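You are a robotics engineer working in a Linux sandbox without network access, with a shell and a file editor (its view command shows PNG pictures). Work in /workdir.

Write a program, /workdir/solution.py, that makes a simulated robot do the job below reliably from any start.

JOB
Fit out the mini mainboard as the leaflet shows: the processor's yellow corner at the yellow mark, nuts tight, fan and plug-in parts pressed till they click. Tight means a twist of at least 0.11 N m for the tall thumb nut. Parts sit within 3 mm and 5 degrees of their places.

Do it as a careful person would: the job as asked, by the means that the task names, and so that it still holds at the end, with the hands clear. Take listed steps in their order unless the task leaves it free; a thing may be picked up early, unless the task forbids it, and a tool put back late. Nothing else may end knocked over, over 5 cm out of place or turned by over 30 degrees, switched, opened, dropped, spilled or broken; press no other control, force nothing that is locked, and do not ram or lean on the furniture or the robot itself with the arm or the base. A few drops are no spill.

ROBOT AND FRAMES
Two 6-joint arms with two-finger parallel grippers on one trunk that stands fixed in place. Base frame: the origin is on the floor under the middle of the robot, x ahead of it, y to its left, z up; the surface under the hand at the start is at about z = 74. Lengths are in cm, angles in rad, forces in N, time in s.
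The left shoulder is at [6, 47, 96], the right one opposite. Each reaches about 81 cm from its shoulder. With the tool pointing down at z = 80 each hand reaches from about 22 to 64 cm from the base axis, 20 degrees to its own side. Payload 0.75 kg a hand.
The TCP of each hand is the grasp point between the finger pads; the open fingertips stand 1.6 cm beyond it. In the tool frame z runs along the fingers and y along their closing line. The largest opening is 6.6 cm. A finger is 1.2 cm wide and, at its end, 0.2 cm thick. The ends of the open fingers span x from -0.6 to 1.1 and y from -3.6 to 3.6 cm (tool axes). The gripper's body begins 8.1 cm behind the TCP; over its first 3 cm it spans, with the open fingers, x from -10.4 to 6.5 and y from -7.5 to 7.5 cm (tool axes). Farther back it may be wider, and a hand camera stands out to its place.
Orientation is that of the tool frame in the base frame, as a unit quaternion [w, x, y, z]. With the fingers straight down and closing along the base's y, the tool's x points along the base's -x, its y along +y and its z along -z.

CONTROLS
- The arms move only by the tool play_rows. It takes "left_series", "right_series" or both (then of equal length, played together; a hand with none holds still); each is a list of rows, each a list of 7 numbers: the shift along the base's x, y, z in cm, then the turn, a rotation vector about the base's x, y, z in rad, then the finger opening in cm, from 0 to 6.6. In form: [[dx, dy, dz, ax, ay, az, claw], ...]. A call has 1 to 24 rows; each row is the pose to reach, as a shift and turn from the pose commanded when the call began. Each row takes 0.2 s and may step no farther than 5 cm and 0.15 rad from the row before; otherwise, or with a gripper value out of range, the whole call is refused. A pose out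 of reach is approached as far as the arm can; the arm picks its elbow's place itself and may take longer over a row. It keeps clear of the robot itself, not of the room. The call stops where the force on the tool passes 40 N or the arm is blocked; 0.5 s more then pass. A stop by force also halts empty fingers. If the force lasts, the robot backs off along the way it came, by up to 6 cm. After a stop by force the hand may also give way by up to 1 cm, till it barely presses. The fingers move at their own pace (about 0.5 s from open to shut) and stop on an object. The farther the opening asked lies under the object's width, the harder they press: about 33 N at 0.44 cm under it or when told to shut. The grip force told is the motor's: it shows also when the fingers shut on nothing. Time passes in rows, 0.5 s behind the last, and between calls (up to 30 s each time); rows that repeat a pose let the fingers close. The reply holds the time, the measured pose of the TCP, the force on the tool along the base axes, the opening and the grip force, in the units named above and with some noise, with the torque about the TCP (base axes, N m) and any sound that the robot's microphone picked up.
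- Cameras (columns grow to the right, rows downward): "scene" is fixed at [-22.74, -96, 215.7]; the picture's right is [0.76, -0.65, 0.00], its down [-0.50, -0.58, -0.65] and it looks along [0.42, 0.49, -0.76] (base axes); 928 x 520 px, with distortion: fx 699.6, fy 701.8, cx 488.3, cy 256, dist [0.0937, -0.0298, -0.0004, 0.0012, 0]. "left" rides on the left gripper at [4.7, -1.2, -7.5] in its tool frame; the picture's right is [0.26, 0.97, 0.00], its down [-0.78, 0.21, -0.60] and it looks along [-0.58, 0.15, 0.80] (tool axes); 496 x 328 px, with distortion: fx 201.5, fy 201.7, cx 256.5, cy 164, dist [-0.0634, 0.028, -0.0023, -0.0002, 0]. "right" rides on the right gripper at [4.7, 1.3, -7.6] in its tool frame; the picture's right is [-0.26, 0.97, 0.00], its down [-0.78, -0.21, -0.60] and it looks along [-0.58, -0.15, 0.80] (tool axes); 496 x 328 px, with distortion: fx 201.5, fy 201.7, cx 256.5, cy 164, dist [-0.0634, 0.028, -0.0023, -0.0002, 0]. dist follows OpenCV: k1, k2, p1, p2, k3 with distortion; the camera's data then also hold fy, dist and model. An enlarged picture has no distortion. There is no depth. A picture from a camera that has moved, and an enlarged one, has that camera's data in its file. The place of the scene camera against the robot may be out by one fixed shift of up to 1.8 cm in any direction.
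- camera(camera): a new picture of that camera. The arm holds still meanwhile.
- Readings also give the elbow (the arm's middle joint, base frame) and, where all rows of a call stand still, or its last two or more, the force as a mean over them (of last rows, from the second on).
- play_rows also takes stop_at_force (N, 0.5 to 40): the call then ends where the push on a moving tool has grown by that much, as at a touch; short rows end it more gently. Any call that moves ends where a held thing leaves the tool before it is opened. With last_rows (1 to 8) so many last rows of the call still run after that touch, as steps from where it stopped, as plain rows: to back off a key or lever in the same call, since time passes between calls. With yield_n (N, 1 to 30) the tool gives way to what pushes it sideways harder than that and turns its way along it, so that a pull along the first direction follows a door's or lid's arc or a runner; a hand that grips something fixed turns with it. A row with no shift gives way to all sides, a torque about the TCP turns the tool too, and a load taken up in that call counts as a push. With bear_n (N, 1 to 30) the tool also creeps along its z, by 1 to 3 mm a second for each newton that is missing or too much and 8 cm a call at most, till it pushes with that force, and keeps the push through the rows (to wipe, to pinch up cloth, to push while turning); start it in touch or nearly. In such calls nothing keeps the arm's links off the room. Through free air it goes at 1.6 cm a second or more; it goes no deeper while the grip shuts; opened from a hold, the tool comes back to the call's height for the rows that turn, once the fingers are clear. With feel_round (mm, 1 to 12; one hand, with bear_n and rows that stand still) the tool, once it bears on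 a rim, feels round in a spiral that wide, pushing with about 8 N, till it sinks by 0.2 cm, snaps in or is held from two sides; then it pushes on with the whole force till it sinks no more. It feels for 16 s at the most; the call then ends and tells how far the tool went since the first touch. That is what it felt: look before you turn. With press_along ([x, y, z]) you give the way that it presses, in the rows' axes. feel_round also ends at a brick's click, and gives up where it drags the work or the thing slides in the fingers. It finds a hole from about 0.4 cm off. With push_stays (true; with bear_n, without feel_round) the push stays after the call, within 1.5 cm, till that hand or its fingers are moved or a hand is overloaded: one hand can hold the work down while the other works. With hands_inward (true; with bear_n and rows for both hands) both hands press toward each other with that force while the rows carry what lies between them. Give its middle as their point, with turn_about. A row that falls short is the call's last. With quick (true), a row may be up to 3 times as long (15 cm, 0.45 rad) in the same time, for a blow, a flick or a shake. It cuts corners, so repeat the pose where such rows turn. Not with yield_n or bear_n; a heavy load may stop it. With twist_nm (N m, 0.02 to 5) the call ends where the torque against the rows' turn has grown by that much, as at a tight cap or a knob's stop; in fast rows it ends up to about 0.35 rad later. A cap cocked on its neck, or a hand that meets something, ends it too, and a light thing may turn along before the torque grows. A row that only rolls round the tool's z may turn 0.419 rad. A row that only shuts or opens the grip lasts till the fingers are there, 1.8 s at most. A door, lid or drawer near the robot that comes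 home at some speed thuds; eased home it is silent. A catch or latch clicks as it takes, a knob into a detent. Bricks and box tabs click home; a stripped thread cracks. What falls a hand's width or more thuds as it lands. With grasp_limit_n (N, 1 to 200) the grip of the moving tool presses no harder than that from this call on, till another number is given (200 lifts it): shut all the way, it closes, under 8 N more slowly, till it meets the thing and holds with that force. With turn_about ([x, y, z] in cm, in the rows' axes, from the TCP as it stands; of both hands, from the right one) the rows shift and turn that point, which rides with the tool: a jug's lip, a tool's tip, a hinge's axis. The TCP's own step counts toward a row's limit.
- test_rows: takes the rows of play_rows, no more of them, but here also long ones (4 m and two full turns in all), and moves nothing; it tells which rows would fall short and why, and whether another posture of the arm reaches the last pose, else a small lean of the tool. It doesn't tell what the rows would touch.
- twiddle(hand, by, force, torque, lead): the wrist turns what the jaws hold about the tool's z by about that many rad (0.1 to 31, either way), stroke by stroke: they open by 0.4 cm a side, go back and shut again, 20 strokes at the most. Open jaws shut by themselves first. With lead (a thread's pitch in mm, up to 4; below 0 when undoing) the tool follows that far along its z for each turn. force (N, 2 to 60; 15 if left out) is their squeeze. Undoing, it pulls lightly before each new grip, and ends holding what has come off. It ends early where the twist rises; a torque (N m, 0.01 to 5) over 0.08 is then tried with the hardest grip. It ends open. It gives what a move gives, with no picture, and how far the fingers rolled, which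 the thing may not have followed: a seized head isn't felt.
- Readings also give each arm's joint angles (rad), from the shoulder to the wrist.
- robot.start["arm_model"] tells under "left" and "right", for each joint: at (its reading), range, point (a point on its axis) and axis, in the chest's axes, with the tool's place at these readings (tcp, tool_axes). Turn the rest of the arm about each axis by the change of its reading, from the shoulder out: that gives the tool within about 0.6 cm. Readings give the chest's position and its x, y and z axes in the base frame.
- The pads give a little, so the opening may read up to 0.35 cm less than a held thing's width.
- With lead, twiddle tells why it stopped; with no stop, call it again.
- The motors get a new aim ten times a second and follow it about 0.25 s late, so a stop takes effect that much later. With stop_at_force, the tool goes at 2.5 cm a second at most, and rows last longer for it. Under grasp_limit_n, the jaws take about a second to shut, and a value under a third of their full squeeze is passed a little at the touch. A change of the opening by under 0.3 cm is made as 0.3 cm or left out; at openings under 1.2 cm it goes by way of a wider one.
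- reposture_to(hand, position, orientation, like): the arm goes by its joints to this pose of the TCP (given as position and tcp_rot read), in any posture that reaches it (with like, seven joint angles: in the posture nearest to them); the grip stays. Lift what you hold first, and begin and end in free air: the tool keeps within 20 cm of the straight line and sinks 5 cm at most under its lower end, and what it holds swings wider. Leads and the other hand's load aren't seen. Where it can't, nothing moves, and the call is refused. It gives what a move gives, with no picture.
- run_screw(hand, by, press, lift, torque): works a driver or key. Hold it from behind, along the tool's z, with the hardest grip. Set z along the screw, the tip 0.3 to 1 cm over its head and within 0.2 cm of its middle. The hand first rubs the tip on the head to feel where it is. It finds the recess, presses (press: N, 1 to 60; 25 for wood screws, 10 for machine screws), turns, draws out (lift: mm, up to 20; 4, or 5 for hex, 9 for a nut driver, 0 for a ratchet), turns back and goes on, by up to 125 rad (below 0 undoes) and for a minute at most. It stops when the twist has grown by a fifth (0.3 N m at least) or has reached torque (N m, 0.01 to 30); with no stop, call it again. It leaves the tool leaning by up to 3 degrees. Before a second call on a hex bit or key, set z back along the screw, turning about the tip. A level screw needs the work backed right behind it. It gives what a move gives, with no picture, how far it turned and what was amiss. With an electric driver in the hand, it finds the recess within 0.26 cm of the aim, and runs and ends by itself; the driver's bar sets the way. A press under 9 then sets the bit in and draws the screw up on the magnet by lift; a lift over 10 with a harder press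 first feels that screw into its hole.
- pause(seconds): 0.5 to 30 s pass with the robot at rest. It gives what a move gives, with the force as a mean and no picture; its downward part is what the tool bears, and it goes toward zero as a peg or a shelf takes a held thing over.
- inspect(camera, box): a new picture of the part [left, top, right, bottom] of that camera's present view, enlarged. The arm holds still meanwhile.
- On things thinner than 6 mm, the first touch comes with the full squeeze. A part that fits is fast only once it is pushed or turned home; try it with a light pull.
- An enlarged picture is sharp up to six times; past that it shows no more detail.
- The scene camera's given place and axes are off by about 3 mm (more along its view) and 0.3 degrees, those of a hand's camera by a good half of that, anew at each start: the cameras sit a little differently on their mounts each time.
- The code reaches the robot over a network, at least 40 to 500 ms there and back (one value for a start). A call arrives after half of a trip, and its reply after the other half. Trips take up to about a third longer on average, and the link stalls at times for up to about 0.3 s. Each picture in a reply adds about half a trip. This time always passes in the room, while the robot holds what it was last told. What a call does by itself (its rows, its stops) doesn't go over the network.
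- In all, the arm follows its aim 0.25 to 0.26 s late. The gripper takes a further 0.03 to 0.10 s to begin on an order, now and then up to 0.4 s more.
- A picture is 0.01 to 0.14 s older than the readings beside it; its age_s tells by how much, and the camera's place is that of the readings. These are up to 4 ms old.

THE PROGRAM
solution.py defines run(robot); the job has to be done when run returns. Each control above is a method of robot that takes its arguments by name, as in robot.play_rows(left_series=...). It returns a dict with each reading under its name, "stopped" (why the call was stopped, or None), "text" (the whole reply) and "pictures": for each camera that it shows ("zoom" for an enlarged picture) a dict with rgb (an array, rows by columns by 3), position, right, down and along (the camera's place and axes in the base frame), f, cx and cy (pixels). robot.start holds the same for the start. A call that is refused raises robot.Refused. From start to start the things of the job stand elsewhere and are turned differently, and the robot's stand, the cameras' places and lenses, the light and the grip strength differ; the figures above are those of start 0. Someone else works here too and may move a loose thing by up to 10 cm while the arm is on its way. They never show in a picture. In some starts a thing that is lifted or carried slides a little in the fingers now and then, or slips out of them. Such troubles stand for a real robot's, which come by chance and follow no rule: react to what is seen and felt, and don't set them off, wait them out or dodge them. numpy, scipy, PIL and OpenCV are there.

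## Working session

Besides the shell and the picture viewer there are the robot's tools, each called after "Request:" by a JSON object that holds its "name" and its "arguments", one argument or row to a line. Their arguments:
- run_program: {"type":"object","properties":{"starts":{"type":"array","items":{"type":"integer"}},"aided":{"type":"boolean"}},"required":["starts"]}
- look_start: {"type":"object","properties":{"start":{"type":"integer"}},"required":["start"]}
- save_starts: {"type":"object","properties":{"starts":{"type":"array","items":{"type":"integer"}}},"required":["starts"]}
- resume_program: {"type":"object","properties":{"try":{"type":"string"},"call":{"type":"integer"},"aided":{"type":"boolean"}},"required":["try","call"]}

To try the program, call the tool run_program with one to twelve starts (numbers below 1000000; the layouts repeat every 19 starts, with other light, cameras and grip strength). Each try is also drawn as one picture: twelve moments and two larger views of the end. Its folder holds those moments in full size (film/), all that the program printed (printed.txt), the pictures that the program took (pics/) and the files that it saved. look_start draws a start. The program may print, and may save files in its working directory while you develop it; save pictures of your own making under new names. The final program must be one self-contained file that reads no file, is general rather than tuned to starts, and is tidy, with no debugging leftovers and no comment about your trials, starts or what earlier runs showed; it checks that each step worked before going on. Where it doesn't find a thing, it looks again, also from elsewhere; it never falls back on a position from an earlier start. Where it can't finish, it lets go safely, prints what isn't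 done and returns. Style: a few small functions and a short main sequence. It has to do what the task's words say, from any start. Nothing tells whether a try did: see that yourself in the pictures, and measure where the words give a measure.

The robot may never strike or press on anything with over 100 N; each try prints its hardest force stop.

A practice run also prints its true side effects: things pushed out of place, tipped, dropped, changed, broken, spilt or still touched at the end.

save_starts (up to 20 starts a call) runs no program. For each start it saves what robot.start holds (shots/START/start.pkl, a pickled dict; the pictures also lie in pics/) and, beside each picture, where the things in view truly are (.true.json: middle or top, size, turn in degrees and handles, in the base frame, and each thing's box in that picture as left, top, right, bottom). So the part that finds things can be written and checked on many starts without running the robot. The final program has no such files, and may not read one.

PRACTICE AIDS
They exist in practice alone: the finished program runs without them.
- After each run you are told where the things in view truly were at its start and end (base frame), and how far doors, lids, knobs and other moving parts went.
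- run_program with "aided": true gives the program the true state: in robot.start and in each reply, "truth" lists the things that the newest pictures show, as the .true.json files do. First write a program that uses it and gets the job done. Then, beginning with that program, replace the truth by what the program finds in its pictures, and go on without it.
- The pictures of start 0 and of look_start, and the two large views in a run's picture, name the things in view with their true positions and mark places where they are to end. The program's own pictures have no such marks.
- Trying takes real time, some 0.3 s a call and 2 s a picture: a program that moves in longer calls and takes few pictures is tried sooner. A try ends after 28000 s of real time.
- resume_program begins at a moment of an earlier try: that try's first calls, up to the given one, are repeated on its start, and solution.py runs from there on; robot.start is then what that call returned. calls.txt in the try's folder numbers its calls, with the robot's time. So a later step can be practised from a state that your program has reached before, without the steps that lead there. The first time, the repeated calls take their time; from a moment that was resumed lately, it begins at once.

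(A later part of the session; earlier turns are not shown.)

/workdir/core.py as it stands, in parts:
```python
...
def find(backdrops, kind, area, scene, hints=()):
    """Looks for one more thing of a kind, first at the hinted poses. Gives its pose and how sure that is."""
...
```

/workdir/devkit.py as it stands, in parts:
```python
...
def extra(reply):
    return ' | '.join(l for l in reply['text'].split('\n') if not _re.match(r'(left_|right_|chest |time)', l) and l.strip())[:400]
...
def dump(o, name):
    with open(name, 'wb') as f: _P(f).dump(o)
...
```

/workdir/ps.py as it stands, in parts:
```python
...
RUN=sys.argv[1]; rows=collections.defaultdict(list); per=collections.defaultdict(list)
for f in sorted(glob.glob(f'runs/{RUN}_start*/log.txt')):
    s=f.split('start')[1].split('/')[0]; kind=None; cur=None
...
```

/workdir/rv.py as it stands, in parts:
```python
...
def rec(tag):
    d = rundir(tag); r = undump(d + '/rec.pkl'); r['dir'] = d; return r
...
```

```bash
cd /workdir; cat src/9b* src/9c*; cat devrun.py; cat lg.sh; cat mt.py
```

```text
def sight_board(world, seer, covers):
    """A view of the whole board, the board's pose in it and the share of its edges found."""
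    view = seer.look(corners(BOARD[:1], world.board))
    view.covers += covers
    return view, *register(world, seer, [view])


def check_board(world, hand):
    """Corrects the working hand's idea of the board. Gives the view."""
    covers = [(hidden(hand.held.solids, .15), hand.pose @ hand.held.T)] if hand.held else []
    view, board, share = sight_board(world, hand, covers)
    if share < .5:
        world.board_lost = True
        raise Setback("the board isn't where it was")
    world.board = board
    return view


def close_views(world, hand, solids, seat):
    """Close views of a part, held or on its seat, from both hands. They are set by the board, in the working hand's frame."""
    wide, watcher, views = check_board(world, hand), world.other(hand), []
    load, gripper = wide.covers[1:], [(finger_shape(hand.width, .1, None), hand.pose), (GRIPPER, hand.pose)]
    frame = corners(hidden(solids, .4), world.board @ seat)
    frame = np.vstack([frame, *(corners(*cover) for cover in load)])
    for seer, covers in (hand, []), (watcher, gripper):
        board, share = world.board, 1
        if seer is watcher:
            wide, board, share = sight_board(world, watcher, load + covers)
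        if share > .5:
            close = seer.look(apply(board @ inv(world.board), frame))
            close.covers += covers + load
            board, _ = register(world, seer, [wide, close], board)
            world.board = board if seer is hand else world.board
            close.T, close.covers = world.board @ inv(board) @ close.T, close.covers[:1 + len(covers)]
            views.append(close)
    return views


def misplacement(solids, seat, T):
    """How far a part stands aside of its seat, and how high its highest corner stands over its place there."""
    d = corners(solids, inv(seat) @ T) - corners(solids)
    return np.linalg.norm((inv(seat) @ T)[:2, 3]), d[:, 2].max()


def inspect(world, hand, step, height):
    """Measures how high a part stands over its seat. One that is neither fast nor on its seat counts as loose again."""
    views, seat = close_views(world, hand, step.solids, step.T), world.board @ step.T
    T, share = fit(step.solids, shifted(seat, Z * height), np.array([.1, .1, .15, .03, .03, .02]), views,
                   [(BENCH[0], world.board), *world.scene(step)], 5)
    aside, lift = misplacement(step.solids, seat, T)
    wrong_way = step.kind == 'processor' and yellowness(views, T) < .1
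    if not step.fast and (share < .3 or aside > .17 or lift > PARTS[step.kind].rest + .09 or wrong_way):
        world.mounted.remove(step)
        world.loose.append(Thing(step.kind, T))
        raise Setback(f"the {step.kind} doesn't sit on its seat")
    return (inv(seat) @ T)[2, 3]


def outward(hand, T):
    return spin(Z, hand.bearing(T[:3, 3] - WRIST * T[:3, 2])) @ X


def peck(hand, goal, part, short, toe=np.eye(4)):
    """Lines the held part's toe up over its goal, by the joints that swing it sideways, and dips it with the others.

    It comes down `short` of the goal, since the soft arm slides outward on what it meets. Gives the miss."""
    T, still = goal @ inv(hand.held.T), [0, 3, 5]
    goal, held, out = goal @ toe, hand.held.T @ toe, outward(hand, T)
    across, reach = np.cross(Z, out), min(np.abs(corners(hand.held.solids)[:, :2]).max() * .6, 2.5) * (part.fold < 24)
    start, end = (hand.joints(shifted(T, Z * (part.rim + up) - out * (short + up / 4.5))) for up in (.45, 0))
    start[still] = end[still]
    above, bias = hand.true(start), np.zeros(2)
    hand.settle(above, .15)
    for again in range(8):
        end[still] = hand.q[still]
        landing = hand.true(end) @ held
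        miss = np.array([across @ (landing - goal)[:3, 3], offset(goal, landing)[5]])
        if np.hypot(*miss * (1, reach)) < .035:
            break
        bias -= .4 * miss * bool(again)
        aim = goal @ pose(turn=Z * bias[1]) @ inv(goal) @ shifted(above, across * bias[0])
        hand.play([hand.joints(shifted(aim, (across + Z) * back)) for back in (.6, .6, .48, .36, .24, .12, 0)])
    start[still] = end[still] = hand.q[still]
    hand.play(list(np.linspace(start, end + (end - start) * (part.rim - part.inside + .2) / .45, 5)[1:]))
    return (hand.pose @ held - goal)[:3, 3]


def tuck(hand, goal, part, short):
    """Sets the far end of a memory module into its slot, slides it up to the slot's end and lowers the near end."""
    way = np.sign(goal[:3, 1] @ outward(hand, goal @ inv(hand.held.T)))
    toe = pose(Y * way * 6.65)

    def slanted(along, height, slant):
        return goal @ toe @ pose((0, way * along, height), -X * way * slant) @ inv(toe)

    peck(hand, slanted(-.45, 0, .055), part, short, toe)
    for along, slant in (.25, .055), (.2, 0):
        hand.go(slanted(along, .26, slant) @ inv(hand.held.T), .12)
    return (hand.pose @ hand.held.T - goal)[:3, 3]


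def sunk_in(world, hand, seat, part):
    """Takes a part that seems to have entered farther in, and tells whether it truly is in."""
    if part.free:
        hand.wanted = hand.q
        hand.go(shifted(world.board @ seat @ inv(hand.held.T), Z * part.free), .3)
        return (hand.pose @ hand.held.T - world.board @ seat)[2, 3] < (part.free + part.inside) / 2
    hand.push(-Z * (10 if part.clicks else 5))
    hand.push(-Z * 3)
    fit_held(world, hand, close_views(world, hand, hand.held.solids, seat))
    return misplacement(hand.held.solids, world.board @ seat, hand.pose @ hand.held.T)[1] < part.inside + .03


def shortfall(attempt):
    return .11 + CHANCE.normal() * min(.02 * attempt, .06)


def insert(world, hand, step, place):
    """Feels the held part into its seat and lets it go there."""
    part, thing = PARTS[step.kind], hand.held
    seat = step.T @ min(turns(part.fold), key=lambda twin: angle(world.board @ step.T @ twin, place))
    approach(world, hand, shifted(world.board @ seat @ inv(thing.T), Z * (part.rim + 6)))
    check_board(world, hand)
    hand.heard = False
    for attempt in range(12):
        if attempt % 3 == 0 or step.kind == 'memory':
            hand.go(shifted(world.board @ seat @ inv(thing.T), Z * (part.rim + 1.1)), 1)
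            fit_held(world, hand, close_views(world, hand, thing.solids, seat))
        goal = shifted(world.board @ seat, CHANCE.normal(size=3) * (1, 1, 0) * min(.01 * attempt, .05))
        miss = (tuck if step.kind == 'memory' else peck)(hand, goal, part, shortfall(attempt))
        if miss[2] < part.inside + .05 * (not part.free) and sunk_in(world, hand, seat, part):
            let_go(hand)
            world.mounted.append(step)
            step.fast = hand.heard
            return inspect(world, hand, step, part.rest / 2)
    raise Setback(f"the {step.kind} didn't go in")


def click_in(world, step):
    """Presses on a part with the fingertips, harder and harder, till it clicks."""
    hand, tool = best_press(world, step)
    aside = CHANCE.normal(size=3) * np.ptp(corners(step.solids), axis=0) * (.05, .05, 0) * bool(world.setbacks)
    approach(world, hand, shifted(world.board @ step.T @ tool, Z * 2.5))
    hand.grip(0)
    check_board(world, hand)
    T = world.board @ step.T @ shifted(tool, aside)
    hand.settle(shifted(T, Z * (PARTS[step.kind].rest + .5)), .08)
    hand.heard = False
    hand.go(T, .25)
    for force in (10, 17, 22, 26, 30, 33):
        if not hand.heard:
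            hand.push(-Z * force)
    step.fast |= hand.heard
    hand.push(0 * Z)
    hand.go(shifted(T, Z * 3.5))
    hand.grip(4)
    height = inspect(world, hand, step, 0)
    if height > (.2 if hand.heard else .1 if step.fast else .05):
        raise Setback(f"the {step.kind} didn't click")


def stroke(hand, poses):
    """Grips the nut, turns it through the poses, lets go and turns back. Gives the twist at the end of the turn."""
    path = list(hand.joints(poses))
    if np.linalg.norm(hand.pose[:3, 3] - poses[0, :3, 3]) > .2:
        hand.settle(poses[0], .13)
    hand.grip(0)
    if not 1.6 < hand.width < 2.15:
        raise Setback("the nut wasn't gripped")
    hand.play([*path[1:-1:2], path[-1]], quick=True)
    twist = abs(hand.reply[hand.side + '_torque'][2])
    hand.grip(NUT_OPENING)
    hand.play([*path[-2:0:-2], path[0]], quick=True)
    return twist


def tighten(world, step):
    """Screws a nut down with the hardest grip, and on till the fingers have slid round it for a turn or two."""
    hand, tools = best_stroke(world, step)
    sweep, height, spare, twist = (len(tools) - 1) * 2 * np.pi / 48, .3, 0, 0
    approach(world, hand, shifted(world.board @ step.T @ tools[0], Z * 3.5))
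    for _ in range(9):
        hand.grip(NUT_OPENING)
        hand.go(shifted(world.board @ step.T @ tools[0], Z * 3))
        height = max(inspect(world, hand, step, height), 0)
        if height < .12 and spare > (6 if twist > .125 else 14):
            return
        due = height / PITCH * 2 * np.pi
        strokes = int(np.ceil(min(due + 7, 20) / sweep))
        spare = max(spare, 0) + strokes * sweep - due
        hand.settle(shifted(world.board @ step.T @ tools[0], Z * (height + 1.4)), .15)
        for _ in range(strokes):
            height = max(height - sweep * PITCH / 2 / np.pi, 0)
            twist = stroke(hand, shifted(world.board @ step.T @ tools, Z * height))
            step.fast = True
    raise Setback("the nut didn't go down")
def steps(board):
    """The leaflet's steps: each part with its seat on the board. The studs farthest from the robot come first."""
    studs = sorted(STUDS, key=lambda stud: -apply(board, np.r_[stud, 0])[0])
    seats = [('processor', SOCKET, 1.5), ('heat sink', (2.6, -6.2), 1.5), ('drive', (-3.6, -6.2), 1.5),
             ('radio', (-7.2, 1.2), 1.5), *(('spacer', stud, 1.36) for stud in studs), ('cooler', SOCKET, 2.1),
             *(('nut', stud, 2.72) for stud in studs), ('fan', SOCKET, 4.89), *(('memory', (x, .8), 1.5) for x in SLOTS)]
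    return [Thing(kind, pose((*at, height))) for kind, at, height in seats]


def fit_part(world, step):
    """Brings a part to its seat, by way of stops on the bench if need be, and makes it fast."""
    for _ in range(5):
        if step in world.mounted:
            break
        hand = next((hand for hand in world.hands if hand.held), None)
        if world.thing_lost and not hand:
            survey(world)
        hand = hand or fetch(world, step)
        at_seat, place = Route(world, step).put(hand)
        insert(world, hand, step, place) if at_seat else lay_down(world, hand, place)
    if step not in world.mounted:
        raise Setback(f"the {step.kind} didn't get to its seat")
    if step.kind == 'nut':
        tighten(world, step)
    elif PARTS[step.kind].clicks:
        click_in(world, step)


def withdraw(world):
    """Frees the fingers of all but a part that they carry, and takes both hands home."""
    for hand in world.hands:
        hand.push(0 * Z)
        if hand.held and abs(hand.width - hand.held.width) > .3:
            hand.held, world.thing_lost = None, True
        if not hand.held:
            hand.grip(hand.width + PLAY)
    for hand in world.hands:
        park(world, hand)
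        hand.swing(hand.home)


def persist(world, task, *arguments):
    """Tries a task again after each setback, from a clean state. Tells whether it got done."""
    for world.setbacks in range(8):
        try:
            if world.setbacks:
                withdraw(world)
            if world.board_lost:
                relocate(world)
            task(world, *arguments)
            return True
        except (Setback, world.hands[0].robot.Refused) as setback:
            print('Trying again, because', setback)
    return False


def relocate(world):
    """Finds the board anew with a free hand."""
    hand = next(hand for hand in world.hands if not hand.held)
    parts = [Solid(apply(T, s.corners), s.colour, s.sides) for solids, T in world.parts(np.eye(4)) for s in solids]
    world.board, world.board_lost = locate_board(hand, parts), False
    hand.swing(hand.home)


def prepare(world):
    world.board = calibrate(world.hands)
    world.due = steps(world.board)


def finish(world):
    """Puts down whatever is still held, and takes the hands away."""
    for hand in world.hands:
        if hand.held:
            lay_down(world, hand, hand.held.origin)
        park(world, hand)


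def run(robot):
    world = World(robot)
    if not persist(world, prepare):
        return print("Nothing is done: the board wasn't found.")
    while world.due and persist(world, fit_part, world.due[0]):
        world.due.pop(0)
    persist(world, finish)
    print('Not done: ' + ', '.join(step.kind for step in world.due) if world.due else 'The board is fitted out.')
import traceback as _tb
RESUME = None
STOP_AFTER = None
ONLY = None
MINUTES = 80
ATTEMPTS = 4
RANDOM = True
class D: robot = None; fits = []; plays = []; depth = 0; file = None; world = None; notes = []
def log(*a):
    if D.file is None: D.file = open('log.txt', 'w')
    t = next((l[3].get('time') for l in D.robot.log[::-1] if l[3].get('time') is not None), 0) if D.robot else 0
    print(f'[{D.robot.n} {t:.0f}s]', ' ' * D.depth + ' '.join(map(str, a)), file=D.file, flush=True)
def brief(o):
    if isinstance(o, Thing): return o.kind
    if isinstance(o, Hand): return o.side
    if isinstance(o, (World, Part, View, Route)): return ''
    if isinstance(o, np.ndarray):
        if o.shape == (4, 4): return f'<{o[0,3]:.2f} {o[1,3]:.2f} {o[2,3]:.2f} y{np.degrees(np.arctan2(o[1,0],o[0,0])):.0f} t{np.degrees(np.arccos(min(abs(o[2,2]),1))):.0f}>'
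        return str(o.round(3).tolist()) if o.size < 8 else f'arr{o.shape}'
    if isinstance(o, (tuple, list)): return '(' + ' '.join(filter(None, map(brief, o))) + ')' if len(o) < 7 else ''
    if isinstance(o, (float, np.floating)): return f'{o:.3f}'
    if isinstance(o, Solid): return ''
    return str(o)
def _wrap(name, owner=None, entry=False):
    f = getattr(owner, name) if owner else globals()[name]
    def g(*a, **k):
        args = ' '.join(filter(None, map(brief, a)))
        if entry: log(name, args); D.depth += 1
        try: r = f(*a, **k)
        except Exception as e:
            if not getattr(e, 'told', 0): log('!!', name, type(e).__name__, e); e.told = 1
            raise
        finally: D.depth -= entry
        if not entry: log(name, args, '->', brief(r))
        elif r is not None: log(' =', name, brief(r))
        return r
    setattr(owner, name, g) if owner else globals().__setitem__(name, g)
for _n in 'calibrate survey hover fetch lay_down insert click_in tighten withdraw relocate review inspect finish sunk_in'.split(): _wrap(_n, entry=True)
for _n in 'fit_mount locate_board peck tuck misplacement yellowness best_press let_go travel'.split(): _wrap(_n)
for _n in 'settle',: _wrap(_n, Hand)
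for _n in 'put',: _wrap(_n, Route)
_fit, _snap, _play, _push, _grip, _stroke, _persist, _run, _stock = fit, Hand.snap, Hand.play, Hand.push, Hand.grip, stroke, persist, run, take_stock
def _meta(v): return dict(number=v.number, T=v.T.copy(), covers=list(v.covers), f=v.f, centre=v.centre, mean=v.rgb.mean((0, 1)), shape=getattr(v, 'shape', None))
def fit(solids, start, spread, views, scene=(), rounds=4):
    T, share = _fit(solids, start, spread, views, scene, rounds)
    f = _sys._getframe(1); names = []
    while f: names.append(f.f_code.co_name); f = f.f_back
    names = [n for n in names if n not in ('g', '<listcomp>', '<genexpr>')]
    if 'take_stock' not in names and 'board_in' not in names and 'find' not in names:
        kind = next((k for k, s in SHAPES.items() if s is solids), '?')
        D.fits.append(dict(n=D.robot.n, who=names[:3], kind=kind, solids=solids, start=start, spread=spread, views=[_meta(v) for v in views], scene=list(scene), rounds=rounds, T=T, share=share))
        d = offset(start, T); move = middle(solids, T) - middle(solids, start) if solids else d[:3]
        log(f'fit#{len(D.fits)-1}', names[0], kind, [v.number for v in views], f'share {share:.2f} moved', move.round(2).tolist(), np.degrees(d[3:]).round(1).tolist())
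    return T, share
def _snap2(s, *a):
    v = _snap(s, *a); v.number = D.robot.n; return v
def _play2(s, path, quick=False):
    q0, trim = s.q, s.trim; _play(s, path, quick)
    D.plays.append(dict(n=D.robot.n, side=s.side, q0=q0, path=np.array(path[-6:]), trim=trim, aim=inverse(s.side, s.aim), q=s.q, held=s.held and s.held.kind, who=_sys._getframe(1).f_code.co_name))
def _force(s): return np.round(s.reply.get(s.side + '_mean force', s.reply[s.side + '_force']), 1).tolist()
def _push2(s, force):
    T = s.pose; _push(s, force); log('push', brief(force), 'moved', (s.pose - T)[:3, 3].round(2).tolist(), 'read', _force(s), 'HEARD' * s.heard)
def _grip2(s, opening):
    new = opening != s.opening; _grip(s, opening)
    if new and not D.quiet: log('grip', s.side, round(opening, 2), '->', s.width, s.reply[s.side + '_grasp_force'])
D.quiet = False
def stroke(hand, poses):
    n = len(D.robot.log); D.quiet = True
    try: return _stroke(hand, poses)
    finally:
        D.quiet = False; s = hand.side
        log('stroke', len(poses), [(l[3][s + '_width'], l[3][s + '_torque'][2], l[3][s + '_position'][2]) for l in D.robot.log[n:]], 'end miss', (hand.pose - poses[0])[:3, 3].round(2).tolist())
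def take_stock(world, views):
    _stock(world, views); log('stock', ' '.join(f'{t.kind}{brief(t.T)}' for t in world.loose))
def persist(world, task, *a):
    D.world = world; dump(world, f'ck{D.robot.n}.pkl'); log('======', task.__name__, *map(brief, a), 'cpu', round(_time.process_time()), _time.strftime('%H:%M:%S'))
    if STOP_AFTER and a and a[0].kind == STOP_AFTER: return False
    if ONLY and a and a[0].kind not in ONLY: return True
    def limited(world, *a):
        if world.setbacks >= ATTEMPTS and a: raise GiveUp()
        return task(world, *a)
    try: return _persist(world, limited, *a)
    except GiveUp:
        log('GAVE UP', a[0].kind); D.notes.append(a[0].kind); _persist(world, finish)
        return a[0].kind not in ('processor', 'spacer', 'cooler') or skip_stack(world)
class GiveUp(Exception): pass
def skip_stack(world):
    world.due[1:] = [s for s in world.due[1:] if s.kind not in ('cooler', 'nut', 'fan')]; return True
if RANDOM:
    _dice = np.random.default_rng()
    def shortfall(attempt): return _dice.uniform(0, .22)
D.t0 = _time.time()
Hand.snap, Hand.play, Hand.push, Hand.grip = _snap2, _play2, _push2, _grip2
def _call_hook(name, r):
    if _time.time() - D.t0 > MINUTES * 60: raise TimeoutError('dev budget')
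    e = extra(r) if name != 'inspect' else ''
    if 'heard' in e or r.get('stopped'): log('**', _re.sub(r'(left|right) joints allow[^|]*\|? ?', '', e))
def run(robot):
    global World, prepare
    D.robot = robot = Proxy(robot); robot.hook = _call_hook
    try:
        if RESUME:
            import glob
            robot.n = int(_re.search(r'ck(\d+)', RESUME)[1]); world = undump(RESUME, robot)
            while world.due and persist(world, fit_part, world.due[0]): world.due.pop(0)
            persist(world, finish); print('due', [s.kind for s in world.due])
        else: _run(robot)
    except Exception:
        log(_tb.format_exc()[-1500:]); print(_tb.format_exc()[-200:])
    finally:
        log('END cpu', round(_time.process_time())); print('gave up', D.notes, 'calls', robot.n, 'min', round((_time.time() - D.t0) / 60)); dump(dict(fits=D.fits, plays=D.plays, log=robot.log, world=D.world), 'rec.pkl')
#!/bin/bash
# lg.sh TAG FROM TO : compact log
f=$(ls -d /workdir/runs/*$1 | tail -1)/log.txt
awk -v a=$2 -v b=$3 '{n=substr($1,2)+0; if(n>=a && n<=b) print}' $f | grep -v -E "${4:-register|identify|travel| = review| = hover|yellowness}" | sed -E 's/ [0-9]+s\]/]/; s/, / /g; s/-0\.0([] ])/0\1/g; s/ +/ /g' | cut -c1-170
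# mt.py start from to name : truth of a thing in the board frame per call
exec(open('/workdir/rv.py').read().split("if __name__")[0])
import os
def track(r,a,b,name,near=None):
    B=None; last=None
    for l in r['log']:
        T=l[3].get('truth') or []; bb=[t for t in T if 'mainboard' in t['name']]
        if bb: B=true_pose(bb[0]); by=bb[0]['yaw']
        m=[t for t in T if name in t['name'] and 'rest' not in t['name']]
        if a<=l[0]<=b and m:
            m=min(m,key=lambda t:np.linalg.norm(apply(inv(B),np.array(t['centre']))[:2]-(near or (0,0))))
            side=next((k[:-7] for k in l[2] if k.endswith('_series')),None)
            s=f"{apply(inv(B),np.array(m['centre'])).round(2).tolist()} {np.round(np.array(m['foot_top_z'])-74,1).tolist()} y{m['yaw']-by:.0f}"
            if side or s!=last: print('  ',l[0],s,*( [l[3][side+'_force'],l[3][side+'_width']] if side else []))
            last=s
if __name__=='__main__' and sys.argv[0].endswith('mt.py'): track(rec(f"{os.environ.get('RUN','050')}_start{sys.argv[1]}"),int(sys.argv[2]),int(sys.argv[3]),sys.argv[4],tuple(map(float,sys.argv[5:7])) or None)
```

```bash
cd /workdir; for s in 59 60 62 63 64 65 66 67 69 71 72 77; do echo "== $s"; grep '!!' runs/050_start$s/log.txt | sed -E 's/ [0-9]+s\]/]/; s/ +/ /g; s/Setback//; s/the //g' | cut -c1-75 | tr '\n' ';' | sed 's/!! //g' | cut -c1-1500; echo; done; cat rv.py mv.py
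```

```text
== 59
[181] inspect  processor doesn't sit on its seat;[248] insert  heat sink wasn't seen in fingers;[263] insert  heat sink wasn't seen in fingers;[278] insert  heat sink wasn't seen in fingers;[293] insert  heat sink wasn't seen in fingers;[302] lay_down  heat sink wasn't seen in fingers;[310] lay_down  heat sink wasn't seen in fingers;[317] lay_down  heat sink wasn't seen in fingers;[324] lay_down  heat sink wasn't seen in fingers;[331] lay_down  heat sink wasn't seen in fingers;[338] lay_down  heat sink wasn't seen in fingers;[345] lay_down  heat sink wasn't seen in fingers;[352] lay_down  heat sink wasn't seen in fingers;[378] insert  heat sink wasn't seen in fingers;[450] insert  drive didn't go in;[523] insert  drive didn't go in;[603] insert  drive didn't go in;[606] travel  left arm was stopped: stopped in row 9 (left hand): held t;[782] insert  radio didn't go in;[848] insert  radio didn't go in;[918] insert  radio didn't go in;[1022] insert  radio didn't go in;[2201] inspect  memory doesn't sit on its seat;[2216] review  memory isn't where it was seen;[2307] settle  right arm was stopped: stopped in row 1 (right hand): hel;[2336] hover  no way was found to take memory;[2347] review  memory isn't where it was seen;[2438] fetch  memory wasn't gripped as planned;[2450] hover  no way was found to take memory;[2458] hover  no way was found to take memory;

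== 60
[128] travel  left arm was stopped: stopped in row 1 (left hand): held t;[306] insert  drive wasn't seen in fingers;[321] insert  drive wasn't seen in fingers;[336] insert  drive wasn't seen in fingers;[351] insert  drive wasn't seen in fingers;[359] lay_down  drive wasn't seen in fingers;[366] lay_down  drive wasn't seen in fingers;[373] lay_down  drive wasn't seen in fingers;[380] lay_down  drive wasn't seen in fingers;[387] lay_down  drive wasn't seen in fingers;[394] lay_down  drive wasn't seen in fingers;[401] lay_down  drive wasn't seen in fingers;[408] lay_down  drive wasn't seen in fingers;[410] lay_down  drive wasn't seen in fingers;[417] lay_down  drive wasn't seen in fingers;[424] lay_down  drive wasn't seen in fingers;[431] lay_down  drive wasn't seen in fingers;[438] lay_down  drive wasn't seen in fingers;[445] lay_down  drive wasn't seen in fingers;[452] lay_down  drive wasn't seen in fingers;[459] lay_down  drive wasn't seen in fingers;[466] lay_down  drive wasn't seen in fingers;[472] travel  right arm was stopped: stopped in row 8 (right hand): held;[549] fetch  fingers didn't get down to spacer;[703] fetch  fingers didn't get down to spacer;[955] review  nut isn't where it was seen;[1019] review  nut isn't where it was seen;[1083] review  nut isn't where it was seen;[1147] review  nut isn't where it was seen;[1211] review  nut isn't where it was seen;[1275] review  nut isn't where it was seen;[1339] review  nut isn't where it was seen;[1403] review  nut isn'

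== 62
[526] fetch  spacer wasn't gripped as planned;[1174] tighten  nut wasn't gripped;[1297] tighten  nut wasn't gripped;[1377] tighten  nut wasn't gripped;[1735] travel  left arm was stopped: stopped in row 8 (left hand): held ;[1930] insert  memory wasn't seen in fingers;[2064] inspect  memory doesn't sit on its seat;[2088] insert  board isn't where it was;[2105] insert  board isn't where it was;[2118] lay_down  memory wasn't seen in fingers;[2137] hover  no way was found to take memory;[2147] hover  no way was found to take memory;[2153] hover  no way was found to take memory;[2158] hover  no way was found to take memory;

== 63
[177] insert  heat sink wasn't seen in fingers;[192] insert  heat sink wasn't seen in fingers;[207] insert  heat sink wasn't seen in fingers;[222] insert  heat sink wasn't seen in fingers;[457] insert  radio didn't go in;[589] insert  radio didn't go in;[710] insert  radio didn't go in;[848] insert  radio didn't go in;[857] lay_down  radio wasn't seen in fingers;[864] lay_down  radio wasn't seen in fingers;[1403] review  nut isn't where it was seen;[1625] fetch  fingers didn't get down to nut;[1657] fetch  fingers didn't get down to nut;[1689] fetch  fingers didn't get down to nut;[1721] fetch  fingers didn't get down to nut;[1904] inspect  memory doesn't sit on its seat;[1917] hover  no way was found to take memory;[2013] inspect  board isn't where it was;[2030] click_in  board isn't where it was;[2043] hover  no way was found to take memory;[2049] hover  no way was found to take memory;[2055] hover  no way was found to take memory;[2061] hover  no way was found to take memory;

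== 64
[22] locate_board  board wasn't found;[24] travel TypeError 'NoneType' object is not subscriptable;

== 65
[480] insert  radio didn't go in;[601] insert  radio didn't go in;[811] insert  spacer wasn't seen in fingers;[826] insert  spacer wasn't seen in fingers;[841] insert  spacer wasn't seen in fingers;[855] insert  spacer wasn't seen in fingers;[863] lay_down  spacer wasn't seen in fingers;[870] lay_down  spacer wasn't seen in fingers;[877] lay_down  spacer wasn't seen in fingers;[884] lay_down  spacer wasn't seen in fingers;[891] lay_down  spacer wasn't seen in fingers;[898] lay_down  spacer wasn't seen in fingers;[905] lay_down  spacer wasn't seen in fingers;[912] lay_down  spacer wasn't seen in fingers;[1099] insert  memory didn't go in;[1272] insert  memory didn't go in;[1329] inspect  memory doesn't sit on its seat;[1487] insert  memory didn't go in;[1562] inspect  memory doesn't sit on its seat;[1731] insert  memory didn't go in;[1810] insert  memory wasn't seen in fingers;[1835] insert  memory wasn't seen in fingers;[1843] lay_down  memory wasn't seen in fingers;[1850] lay_down  memory wasn't seen in fingers;[1857] lay_down  memory wasn't seen in fingers;[1864] lay_down  memory wasn't seen in fingers;[1871] lay_down  memory wasn't seen in fingers;[1878] lay_down  memory wasn't seen in fingers;[1885] lay_down  memory wasn't seen in fingers;[1892] lay_down  memory wasn't seen in fingers;[1894] lay_down  memory wasn't seen in fingers;[1901] lay_down  memory wasn't seen in fingers;[1908] lay_down  memory wasn't seen in fingers;[1915] lay_down  memory wasn't seen in fingers;[1

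== 66
[294] insert  processor didn't go in;[347] review  heat sink isn't where it was seen;[411] review  heat sink isn't where it was seen;[491] insert  heat sink wasn't seen in fingers;[777] insert  radio didn't go in;[913] insert  radio didn't go in;[1053] insert  radio didn't go in;[1353] fetch  nut wasn't gripped as planned;[1364] review  nut isn't where it was seen;[2238] inspect  memory doesn't sit on its seat;[2264] insert  board isn't where it was;[2281] insert  board isn't where it was;[2298] insert  board isn't where it was;[2337] insert  board isn't where it was;[2353] insert  board isn't where it was;[2369] insert  board isn't where it was;[2385] insert  board isn't where it was;

== 67
[376] insert  radio didn't go in;[482] insert  radio didn't go in;[599] insert  radio didn't go in;[698] insert  radio didn't go in;[736] fetch  fingers didn't get down to spacer;[760] fetch  fingers didn't get down to spacer;[784] fetch  fingers didn't get down to spacer;[890] fetch  fingers didn't get down to spacer;[914] fetch  fingers didn't get down to spacer;[938] fetch  fingers didn't get down to spacer;[964] fetch  fingers didn't get down to spacer;[988] fetch  fingers didn't get down to spacer;[1012] fetch  fingers didn't get down to spacer;[1036] fetch  fingers didn't get down to spacer;[1163] insert  memory wasn't seen in fingers;[1178] insert  memory wasn't seen in fingers;[1193] insert  memory wasn't seen in fingers;[1208] insert  memory wasn't seen in fingers;[1248] insert  memory wasn't seen in fingers;[1263] insert  memory wasn't seen in fingers;[1291] sunk_in  memory wasn't seen in fingers;[1316] sunk_in  memory wasn't seen in fingers;

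== 69
[189] sunk_in  heat sink wasn't seen in fingers;[224] sunk_in  heat sink wasn't seen in fingers;[468] insert  radio didn't go in;[562] insert  radio didn't go in;[700] lay_down  spacer wasn't seen in fingers;[708] lay_down  spacer wasn't seen in fingers;[897] review  cooler isn't where it was seen;[1012] insert  board isn't where it was;[1749] insert  board isn't where it was;[1895] insert  memory didn't go in;[2035] insert  memory didn't go in;[2171] insert  memory didn't go in;[2202] insert  board isn't where it was;[2227] insert  board isn't where it was;[2286] insert  board isn't where it was;[2305] insert  memory wasn't seen in fingers;

== 71
[170] insert  heat sink wasn't seen in fingers;[185] insert  heat sink wasn't seen in fingers;[200] insert  heat sink wasn't seen in fingers;[215] insert  heat sink wasn't seen in fingers;[223] lay_down  heat sink wasn't seen in fingers;[230] lay_down  heat sink wasn't seen in fingers;[237] lay_down  heat sink wasn't seen in fingers;[244] lay_down  heat sink wasn't seen in fingers;[251] lay_down  heat sink wasn't seen in fingers;[258] lay_down  heat sink wasn't seen in fingers;[265] lay_down  heat sink wasn't seen in fingers;[272] lay_down  heat sink wasn't seen in fingers;[280] insert  heat sink wasn't seen in fingers;[294] insert  heat sink wasn't seen in fingers;[308] insert  heat sink wasn't seen in fingers;[322] insert  heat sink wasn't seen in fingers;[330] lay_down  heat sink wasn't seen in fingers;[337] lay_down  heat sink wasn't seen in fingers;[344] lay_down  heat sink wasn't seen in fingers;[351] lay_down  heat sink wasn't seen in fingers;[358] lay_down  heat sink wasn't seen in fingers;[365] lay_down  heat sink wasn't seen in fingers;[372] lay_down  heat sink wasn't seen in fingers;[379] lay_down  heat sink wasn't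 seen in fingers;[381] lay_down  heat sink wasn't seen in fingers;[388] lay_down  heat sink wasn't seen in fingers;[395] lay_down  heat sink wasn't seen in fingers;[402] lay_down  heat sink wasn't seen in fingers;[409] lay_down  heat sink wasn't seen in fingers;[416] lay_down  heat sink wasn't seen in fingers;[423] lay_down  heat sink wasn't seen in finge

== 72
[178] insert  heat sink wasn't seen in fingers;[193] insert  heat sink wasn't seen in fingers;[208] insert  heat sink wasn't seen in fingers;[223] insert  heat sink wasn't seen in fingers;[231] lay_down  heat sink wasn't seen in fingers;[254] fetch  drive has moved;[717] tighten  nut wasn't gripped;[730] inspect  board isn't where it was;[835] tighten  nut wasn't gripped;[847] inspect  board isn't where it was;[1826] insert  memory didn't go in;[1969] insert  memory didn't go in;[2125] insert  memory didn't go in;[2138] insert TimeoutError dev budget;

== 77
[703] review  nut isn't where it was seen;[789] fetch  fingers didn't get down to nut;[821] fetch  fingers didn't get down to nut;[845] fetch  fingers didn't get down to nut;[985] tighten  left arm was stopped: stopped in row 7 (left hand): held ;[1082] fetch  fingers didn't get down to nut;[1114] fetch  fingers didn't get down to nut;[1146] fetch  fingers didn't get down to nut;[1178] fetch  fingers didn't get down to nut;[1210] fetch  fingers didn't get down to nut;[1242] fetch  fingers didn't get down to nut;[1252] review  nut isn't where it was seen;[1750] insert  memory didn't go in;[1903] insert  memory didn't go in;[1932] sunk_in  memory wasn't seen in fingers;[2106] insert  memory didn't go in;[2123] review  memory isn't where it was seen;[2360] insert  memory didn't go in;[2418] settle TimeoutError dev budget;

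exec(open('/workdir/core.py').read()); exec(open('/workdir/devkit.py').read())
import glob, json, sys
def rundir(tag): return glob.glob(f'/workdir/runs/*{tag}')[-1] if '/' not in tag else tag
def rec(tag):
    d = rundir(tag); r = undump(d + '/rec.pkl'); r['dir'] = d; return r
def revive(r, m):
    if 'files' not in r:
        files = sorted(glob.glob(r['dir'] + '/pics/*_zoom.png'), key=lambda f: int(f.split('/')[-1].split('_')[0]))
        calls = [l[0] for l in r['log'] if l[1] == 'inspect']; r['files'] = dict(zip(calls[::-1], files[::-1]))
    f = r['files'][m['number']]
    rgb = cv2.imread(f)[..., ::-1]
    v = View(dict(rgb=rgb, f=m['f'], cx=m['centre'][0] + .5, cy=m['centre'][1] + .5), m['T'], rgb.mean((0, 1)) / m['mean'])
    v.covers, v.number, v.shape = m['covers'], m['number'], m['shape']; return v
def show(r, ks, name='tmp/a.png', s=1.5, n=2, T=None):
    ims = []
    for k in ks:
        f = r['fits'][k]
        for m in f['views']:
            v = revive(r, m); im = draw(v, f['solids'] or v.shape, f['T'] if T is None else T, f['scene'], s)
            cv2.putText(im, f"#{k} {f['who'][0]} {f['kind']} {m['number']} {f['share']:.2f}", (5, 18), 0, .6, (255, 255, 0), 2); ims.append(im)
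    save(ims, name, min(n, len(ims)))
exec('def free_mask' + open('/workdir/sv.py').read().split('def free_mask')[1])
def survey_views(r): return [revive(r, m) for m in [f for f in r['fits'] if f['who'][0] == 'furnish'][1]['views']]
if __name__ == '__main__' and len(sys.argv) > 2 and sys.argv[0].endswith('rv.py'):
    show(rec(sys.argv[1]), map(int, sys.argv[2:]))
# mv.py start:fit# ... -> tmp/a.png
exec(open('/workdir/rv.py').read().split("if __name__")[0])
import os
RUN=os.environ.get('RUN','050'); ims=[]; R={}
for a in sys.argv[1:]:
    s,k=a.split(':'); r=R.get(s) or R.setdefault(s,rec(f'{RUN}_start{s}')); f=r['fits'][int(k)]
    for m in f['views']:
        v=revive(r,m); im=draw(v,f['solids'] or v.shape,f['T'],f['scene'],float(os.environ.get('S',1)))
        cv2.putText(im,f"{s}#{k} {f['who'][0]} {m['number']} {f['share']:.2f}",(5,18),0,.55,(255,255,0),2); ims.append(im)
save(ims,'tmp/a.png',min(len(ims),int(os.environ.get('N',4))))
```

```bash
cd /workdir; ./lg.sh 050_start67 712 760 'register|identify|travel| = review|yellowness'; echo; ./lg.sh 050_start63 1595 1626; echo; ./lg.sh 050_start77 760 790; echo; ./lg.sh 050_start60 528 549
```

```text
[714] settle right <39.40 -39.64 76.74 y-99 t4> 0.150 -> [0.008 0.049 0.03]
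[716] push [0 0 -2.0] moved [0.04 0.02 0.02] read [-0.6 -1.0 4.2] 
[717] grip right 3.6 -> 3.6 0.1
[718] let_go right -> radio
[719] ====== fit_part spacer cpu 129 01:36:05
[719] fetch spacer
[719] hover spacer
[721] grip right 4.23 -> 4.18 0.1
[721] review right spacer
[722] fit#247 review spacer [722] share 1.00 moved [0.01 0.13 -0.1] [0 0 0]
[723] fit#248 fit_loose spacer [722 723] share 0.98 moved [-0.06 0.01 0.17] [0 -0.1 0.0]
[723] fit#249 fit_loose spacer [722 723] share 0.98 moved [0.01 0 0.02] [0 -0.1 0]
[723] = hover (right spacer <0.26 0.00 1.96 y180 t4> ())
[724] grip right 2.13 -> 2.09 0.1
[726] settle right <23.07 -11.92 77.98 y-180 t4> 0.200 -> [0.127 0.072 -0.042]
[727] fit#250 fit_loose spacer [723 727] share 0.68 moved [-0.03 0.01 0.09] [0.0 -0.1 0]
[727] fit#251 fit_loose spacer [723 727] share 0.68 moved [0.03 -0.01 0.02] [0 0 0.0]
[736] settle right <23.07 -11.93 75.99 y-180 t4> 0.090 -> [-0.102 -0.186 0.77]
[736] !! fetch Setback the fingers didn't get down to the spacer
[736] withdraw 
[737] push [0.0 0.0 0.0] moved [0.09 -0.16 0.28] read [0.6 -0.9 1.2] 
[738] grip left 5.71 -> 5.71 0.0
[739] push [0.0 0.0 0.0] moved [-0.11 -0.2 1.51] read [0.9 2.2 -2.1] 
[740] grip right 2.99 -> 2.99 0.1
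[743] fetch spacer
[743] hover spacer
[745] grip right 4.23 -> 4.18 0.1
[745] review right spacer
[746] fit#253 review spacer [746] share 1.00 moved [0.04 -0.01 -0.09] [0 -0.1 0]
[747] fit#254 fit_loose spacer [746 747] share 0.97 moved [-0.05 0 0.13] [0 -0.1 0.0]
[747] fit#255 fit_loose spacer [746 747] share 0.97 moved [0.01 0 0.02] [0 -0.1 0.0]
[747] = hover (right spacer <0.26 0.00 1.96 y180 t4> ())
[748] grip right 2.13 -> 2.09 0.1
[750] settle right <23.07 -11.94 77.98 y-180 t4> 0.200 -> [0.038 0.003 -0.02]
[751] fit#256 fit_loose spacer [747 751] share 0.74 moved [0 0 -0.01] [0 0 0.0]
[751] fit#257 fit_loose spacer [747 751] share 0.74 moved [0.0 0 0.0] [0 0 0]
[760] settle right <23.07 -11.95 75.96 y-180 t4> 0.090 -> [0.005 0.213 1.086]
[760] !! fetch Setback the fingers didn't get down to the spacer
[760] withdraw 

[1599] settle right <48.12 -8.35 75.81 y145 t4> 0.090 -> [-0.009 0.016 -0.058]
[1600] grip right 0 -> 3.22 33.4
[1601] = fetch right
[1601] put right -> (False <30.00 -21.93 74.99 y120 t90>)
[1601] lay_down right <30.00 -21.93 74.99 y120 t90>
[1603] fit#688 fit_held nut [1603] share 0.75 moved [-0.03 -0.02 -0.04] [1.0 -0.4 0.0]
[1604] settle right <29.41 -20.35 77.13 y-149 t4> 0.150 -> [0.028 0.025 -0.038]
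[1606] push [0 0 -2.0] moved [0.05 0.02 0.01] read [1.0 0.9 0.4] 
[1607] grip right 4.12 -> 4.13 0.2
[1608] let_go right -> nut
[1608] fetch nut
[1608] hover nut
[1610] grip right 4.97 -> 4.94 0.1
[1610] review right nut
[1611] fit#690 review nut [1611] share 0.45 moved [-0.79 -0.2 -0.09] [-2.7 -12.7 1.2]
[1612] fit#691 fit_loose nut [1611 1612] share 0.68 moved [-0.06 -0.16 0.48] [3.5 13.6 1.7]
[1612] fit#692 fit_loose nut [1611 1612] share 0.74 moved [0.07 -0.15 0.03] [0.4 -0.1 0.0]
[1613] grip right 2.87 -> 2.83 0.1
[1615] settle right <27.74 -19.41 78.47 y122 t49> 0.200 -> [-0.129 0.137 0.148]
[1616] fit#693 fit_loose nut [1612 1616] share 0.74 moved [0.0 0.01 0.01] [0 -0.4 -0.7]
[1616] fit#694 fit_loose nut [1612 1616] share 0.72 moved [0.01 -0.02 0.02] [0 -0.2 0.0]
[1625] settle right <27.74 -19.43 76.03 y121 t48> 0.090 -> [0.075 0.281 2.423]
[1625] !! fetch Setback the fingers didn't get down to the nut
[1625] withdraw 
[1626] push [0.0 0.0 0.0] moved [0.08 0.02 0.0] read [-0.7 0.8 0.6] 

[764] stock memory<35.46 -10.32 74.57 y78 t0> memory<36.22 -6.28 74.69 y78 t0> peg rack<51.62 -15.11 74.05 y-1 t0> memory rack<35.76 -8.22 73.95 y78 t0> fan<37.30 31.89 7
[764] fetch nut
[764] hover nut
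[766] grip right 4.97 -> 4.95 0.2
[766] review right nut
[767] fit#349 fit_loose memory [767] share 0.77 moved [-0.04 -0.06 -0.06] [0 0.0 0.0]
[767] fit#350 fit_loose memory [767] share 0.78 moved [-0.02 -0.01 0] [0 0.0 0]
[767] fit#351 fit_loose memory [767] share 0.76 moved [-0.11 -0.01 -0.07] [-0.1 -0.1 0.4]
[767] fit#352 fit_loose memory [767] share 0.73 moved [-0.01 0.02 -0.01] [0.1 0 0.2]
[767] fit#353 fit_loose memory rack [767] share 0.54 moved [-0.07 -0.06 -0.03] [0.3 0.0 0.2]
[767] fit#354 fit_loose memory rack [767] share 0.52 moved [-0.09 0.01 -0.03] [0.3 0 -0.1]
[767] fit#355 review nut [767] share 0.66 moved [0.08 0.08 -0.23] [0.9 0.8 0.7]
[768] fit#356 fit_loose nut [767 768] share 0.63 moved [0.04 0.03 -0.04] [-0.1 0.5 -0.1]
[768] fit#357 fit_loose nut [767 768] share 0.27 moved [-0.05 -0.01 -0.01] [0.1 0 0.0]
[769] grip right 2.87 -> 2.85 0.2
[779] settle right <27.61 -1.83 78.40 y-111 t32> 0.200 -> [-0.158 0.212 1.173]
[780] fit#358 fit_loose nut [768 780] share 0.46 moved [-0.15 -0.2 0.3] [-0.2 -0.6 -2.7]
[780] fit#359 fit_loose nut [768 780] share 0.32 moved [-0.35 -0.34 -0.08] [-0.1 -0.2 0]
[789] settle right <27.52 -2.04 76.10 y-113 t31> 0.090 -> [0.554 -0.273 3.187]
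[789] !! fetch Setback the fingers didn't get down to the nut
[789] withdraw 
[790] push [0.0 0.0 0.0] moved [0.18 -0.08 0.13] read [-0.2 -0.4 0.4] 

[532] stock memory<33.23 -20.27 74.61 y93 t0> memory<43.74 -24.39 74.56 y-0 t0> peg rack<46.39 -24.51 74.10 y-0 t0> memory rack<33.03 -18.18 73.98 y93 t0> fan<42.41 27.02
[532] fetch spacer
[532] hover spacer
[534] grip right 4.23 -> 4.2 0.1
[534] review right spacer
[535] fit#184 review spacer [535] share 0.86 moved [0.03 0.15 0.0] [0 0.0 0]
[536] fit#185 fit_loose spacer [535 536] share 0.88 moved [-0.06 -0.01 0.11] [0 0.0 0.1]
[536] fit#186 fit_loose spacer [535 536] share 0.88 moved [0.04 -0.01 0.02] [0 0.0 0.0]
[537] grip right 2.13 -> 2.1 0.1
[539] settle right <25.33 1.55 78.01 y-180 t13> 0.200 -> [0.06 -0.123 -0.047]
[540] fit#187 fit_loose spacer [536 540] share 0.85 moved [0.0 0.0 -0.02] [0 0.0 0.3]
[540] fit#188 fit_loose spacer [536 540] share 0.84 moved [0.0 0.0 0] [0 0.0 0.0]
[549] settle right <25.34 1.55 76.08 y-180 t13> 0.090 -> [0.075 -0.262 1.563]
[549] !! fetch Setback the fingers didn't get down to the spacer
[549] withdraw 
```

```bash
cd /workdir; cat > q.py <<'E'
exec(open('/workdir/rv.py').read().split("if __name__")[0])
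import os
RUN=os.environ.get('RUN','050')
for a in sys.argv[1:]:
    s,*ns=a.split(':'); r=rec(f'{RUN}_start{s}')
    for l in r['log']:
        if str(l[0]) in ns:
            d=l[3]; side=next((k[:-7] for k in l[2] if k.endswith('_series')),l[2].get('hand','right'))
            print(s,l[0],l[1],side,d.get(side+'_position'),d.get(side+'_force'),d.get(side+'_joint angles'),d.get(side+'_width'), (d.get('extra') or extra(d) if 'text' in d else '')[:400])
E
python3 q.py 67:728:730:736 63:1617:1625 77:779:789 60:541:549; grep -n "def extra" -A12 devkit.py; grep -n "class Proxy" -A25 devkit.py
```

```text
67 728 play_rows right [23.13, -12.42, 76.89] [0.4, 0.2, 0.9] [1.152, 0.482, 0.0, 1.962, -0.126, 0.695, 1.168] 2.09 right hand out of reach, approached as far as the arm can: row 3 (row 3: the arm would meet the robot's body; short by 0.4 cm and 0.0 rad) | right joints allow a turn about the tool's z of: [1.745, -4.189]
67 730 play_rows right [23.0, -12.85, 76.74] [-0.1, -1.5, 1.4] [1.152, 0.485, 0.0, 1.965, -0.127, 0.709, 1.173] 2.09 right hand out of reach, approached as far as the arm can: row 2 (row 2: the arm would meet the robot's body; short by 0.4 cm and 0.0 rad) | right joints allow a turn about the tool's z of: [1.745, -4.189]
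67 736 play_rows right [22.96, -12.78, 76.7] [-1.3, -1.6, 1.3] [1.154, 0.487, 0.0, 1.965, -0.126, 0.705, 1.171] 2.09 right joints allow a turn about the tool's z of: [1.745, -4.189]
63 1617 play_rows right [27.55, -19.58, 77.72] [-0.5, -1.9, 1.2] [1.211, 0.728, 0.0, 1.724, -0.567, 1.37, 2.594] 2.83 right hand out of reach, approached as far as the arm can: row 3 (row 3: the arm would meet the robot's body; short by 0.6 cm and 0.0 rad) | right joints allow a turn about the tool's z of: [0.0, -2.269]
63 1625 play_rows right [27.43, -19.4, 78.46] [-0.6, -0.8, 1.1] [1.216, 0.707, 0.0, 1.731, -0.569, 1.377, 2.594] 2.83 right joints allow a turn about the tool's z of: [0.0, -2.094]
77 779 play_rows right [26.72, -1.13, 79.49] [0.0, 0.3, 1.8] [1.248, 0.543, 0.0, 1.862, -0.846, 0.346, 0.785] 2.85 right joints allow a turn about the tool's z of: [1.92, 0.0]
77 789 play_rows right [27.36, -1.82, 79.21] [0.7, -0.2, 0.2] [1.229, 0.543, 0.0, 1.868, -0.815, 0.347, 0.747] 2.85 right joints allow a turn about the tool's z of: [2.269, 0.0]
60 541 play_rows right [25.02, 2.11, 77.93] [0.5, -0.8, -0.3] [1.302, 0.789, 0.0, 1.337, -0.33, 0.969, 1.375] 2.1 right hand out of reach, approached as far as the arm can: row 1 (row 1: the arm would meet the robot's body; short by 0.4 cm and 0.0 rad) | right joints allow a turn about the tool's z of: [0.873, -0.698]
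60 549 play_rows right [25.03, 1.9, 77.79] [-0.5, -3.5, 1.4] [1.304, 0.789, 0.0, 1.342, -0.333, 0.97, 1.375] 2.1 right joints allow a turn about the tool's z of: [1.222, -1.396]
17:def extra(reply):
18-    return ' | '.join(l for l in reply['text'].split('\n') if not _re.match(r'(left_|right_|chest |time)', l) and l.strip())[:400]
19-def true_pose(t):
20-    return pose([*t['centre'][:2], t['foot_top_z'][0]], Z * np.radians(t['yaw']))
21-def truth_of(robot, kind):
22-    return [t for t in robot.truth if NAMES.get(t['name']) == kind]
23-def draw(view, solids, T, around=(), s=1, im=None, col=(255, 0, 255)):
24-    if im is None: im = cv2.resize(np.clip(view.rgb * 150, 0, 255).astype('uint8'), None, fx=s, fy=s, interpolation=cv2.INTER_CUBIC)
25-    rows, px, ac, a, b = outline(view, solids, T, around)
26-    for p in (px + .5) * s - .5: cv2.circle(im, (int(p[0] * 16), int(p[1] * 16)), 10, col, -1, cv2.LINE_AA, 4)
27-    return im
28-def save(ims, name='tmp/a.png', n=3):
29-    h = max(i.shape[0] for i in ims); w = max(i.shape[1] for i in ims)
5:class Proxy:
6-    def __init__(s, robot, n=0):
7-        s.r, s.n, s.start, s.Refused, s.truth, s.log = robot, n, robot.start, robot.Refused, robot.start.get('truth'), []
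8-    def __getattr__(s, name):
9-        f = getattr(s.r, name)
10-        def call(**kw):
11-            r = f(**kw); s.n += 1
12-            if r.get('truth'): s.truth = r['truth']
13-            s.log.append((s.n, name, kw, {k: v for k, v in r.items() if k != 'pictures'}))
14-            if 'hook' in s.__dict__: s.hook(name, r)
15-            return r
16-        return call
17-def extra(reply):
18-    return ' | '.join(l for l in reply['text'].split('\n') if not _re.match(r'(left_|right_|chest |time)', l) and l.strip())[:400]
19-def true_pose(t):
20-    return pose([*t['centre'][:2], t['foot_top_z'][0]], Z * np.radians(t['yaw']))
21-def truth_of(robot, kind):
22-    return [t for t in robot.truth if NAMES.get(t['name']) == kind]
23-def draw(view, solids, T, around=(), s=1, im=None, col=(255, 0, 255)):
24-    if im is None: im = cv2.resize(np.clip(view.rgb * 150, 0, 255).astype('uint8'), None, fx=s, fy=s, interpolation=cv2.INTER_CUBIC)
25-    rows, px, ac, a, b = outline(view, solids, T, around)
26-    for p in (px + .5) * s - .5: cv2.circle(im, (int(p[0] * 16), int(p[1] * 16)), 10, col, -1, cv2.LINE_AA, 4)
27-    return im
28-def save(ims, name='tmp/a.png', n=3):
29-    h = max(i.shape[0] for i in ims); w = max(i.shape[1] for i in ims)
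30-    ims = [np.pad(i, ((0, h - i.shape[0]), (0, w - i.shape[1]), (0, 0))) for i in ims]
```

```bash
cd /workdir; cat > q2.py <<'E'
exec(open('/workdir/rv.py').read().split("if __name__")[0])
import os,re,collections
RUN=os.environ.get('RUN','050'); C=collections.Counter(); rows=[]
for d in sorted(glob.glob(f'runs/{RUN}_start*')):
    r=rec(d.split('/')[-1]); s=d.split('start')[-1]
    who={p['n']:p['who'] for p in r['plays']}
    for l in r['log']:
        t=l[3].get('text','')
        if 'out of reach' in t:
            why=set(re.findall(r'row[s]? [\d\-, to]+: ([^;]*);',t)); side=next((k[:-7] for k in l[2] if k.endswith('_series')),l[2].get('hand'))
            for w in why or {t[t.find('out of reach'):][:150]}: C[(re.sub(r'[\d.]+','#',w),who.get(l[0]))]+=1
            rows.append((s,l[0],side,why,l[3][side+'_position'],who.get(l[0])))
for k,v in C.most_common(20): print(v,k)
import pickle; pickle.dump(rows,open('tmp/oor.pkl','wb'))
E
python3 q2.py
```

```text
100 ("the arm would meet the robot's body", 'go')
20 ("the arm would meet the robot's body", 'travel')
2 ('joint # at its end (# is at the shoulder)', 'go')
2 ("the arm can't take that pose from this posture", None)
1 ("the arm would meet the robot's body", None)
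```

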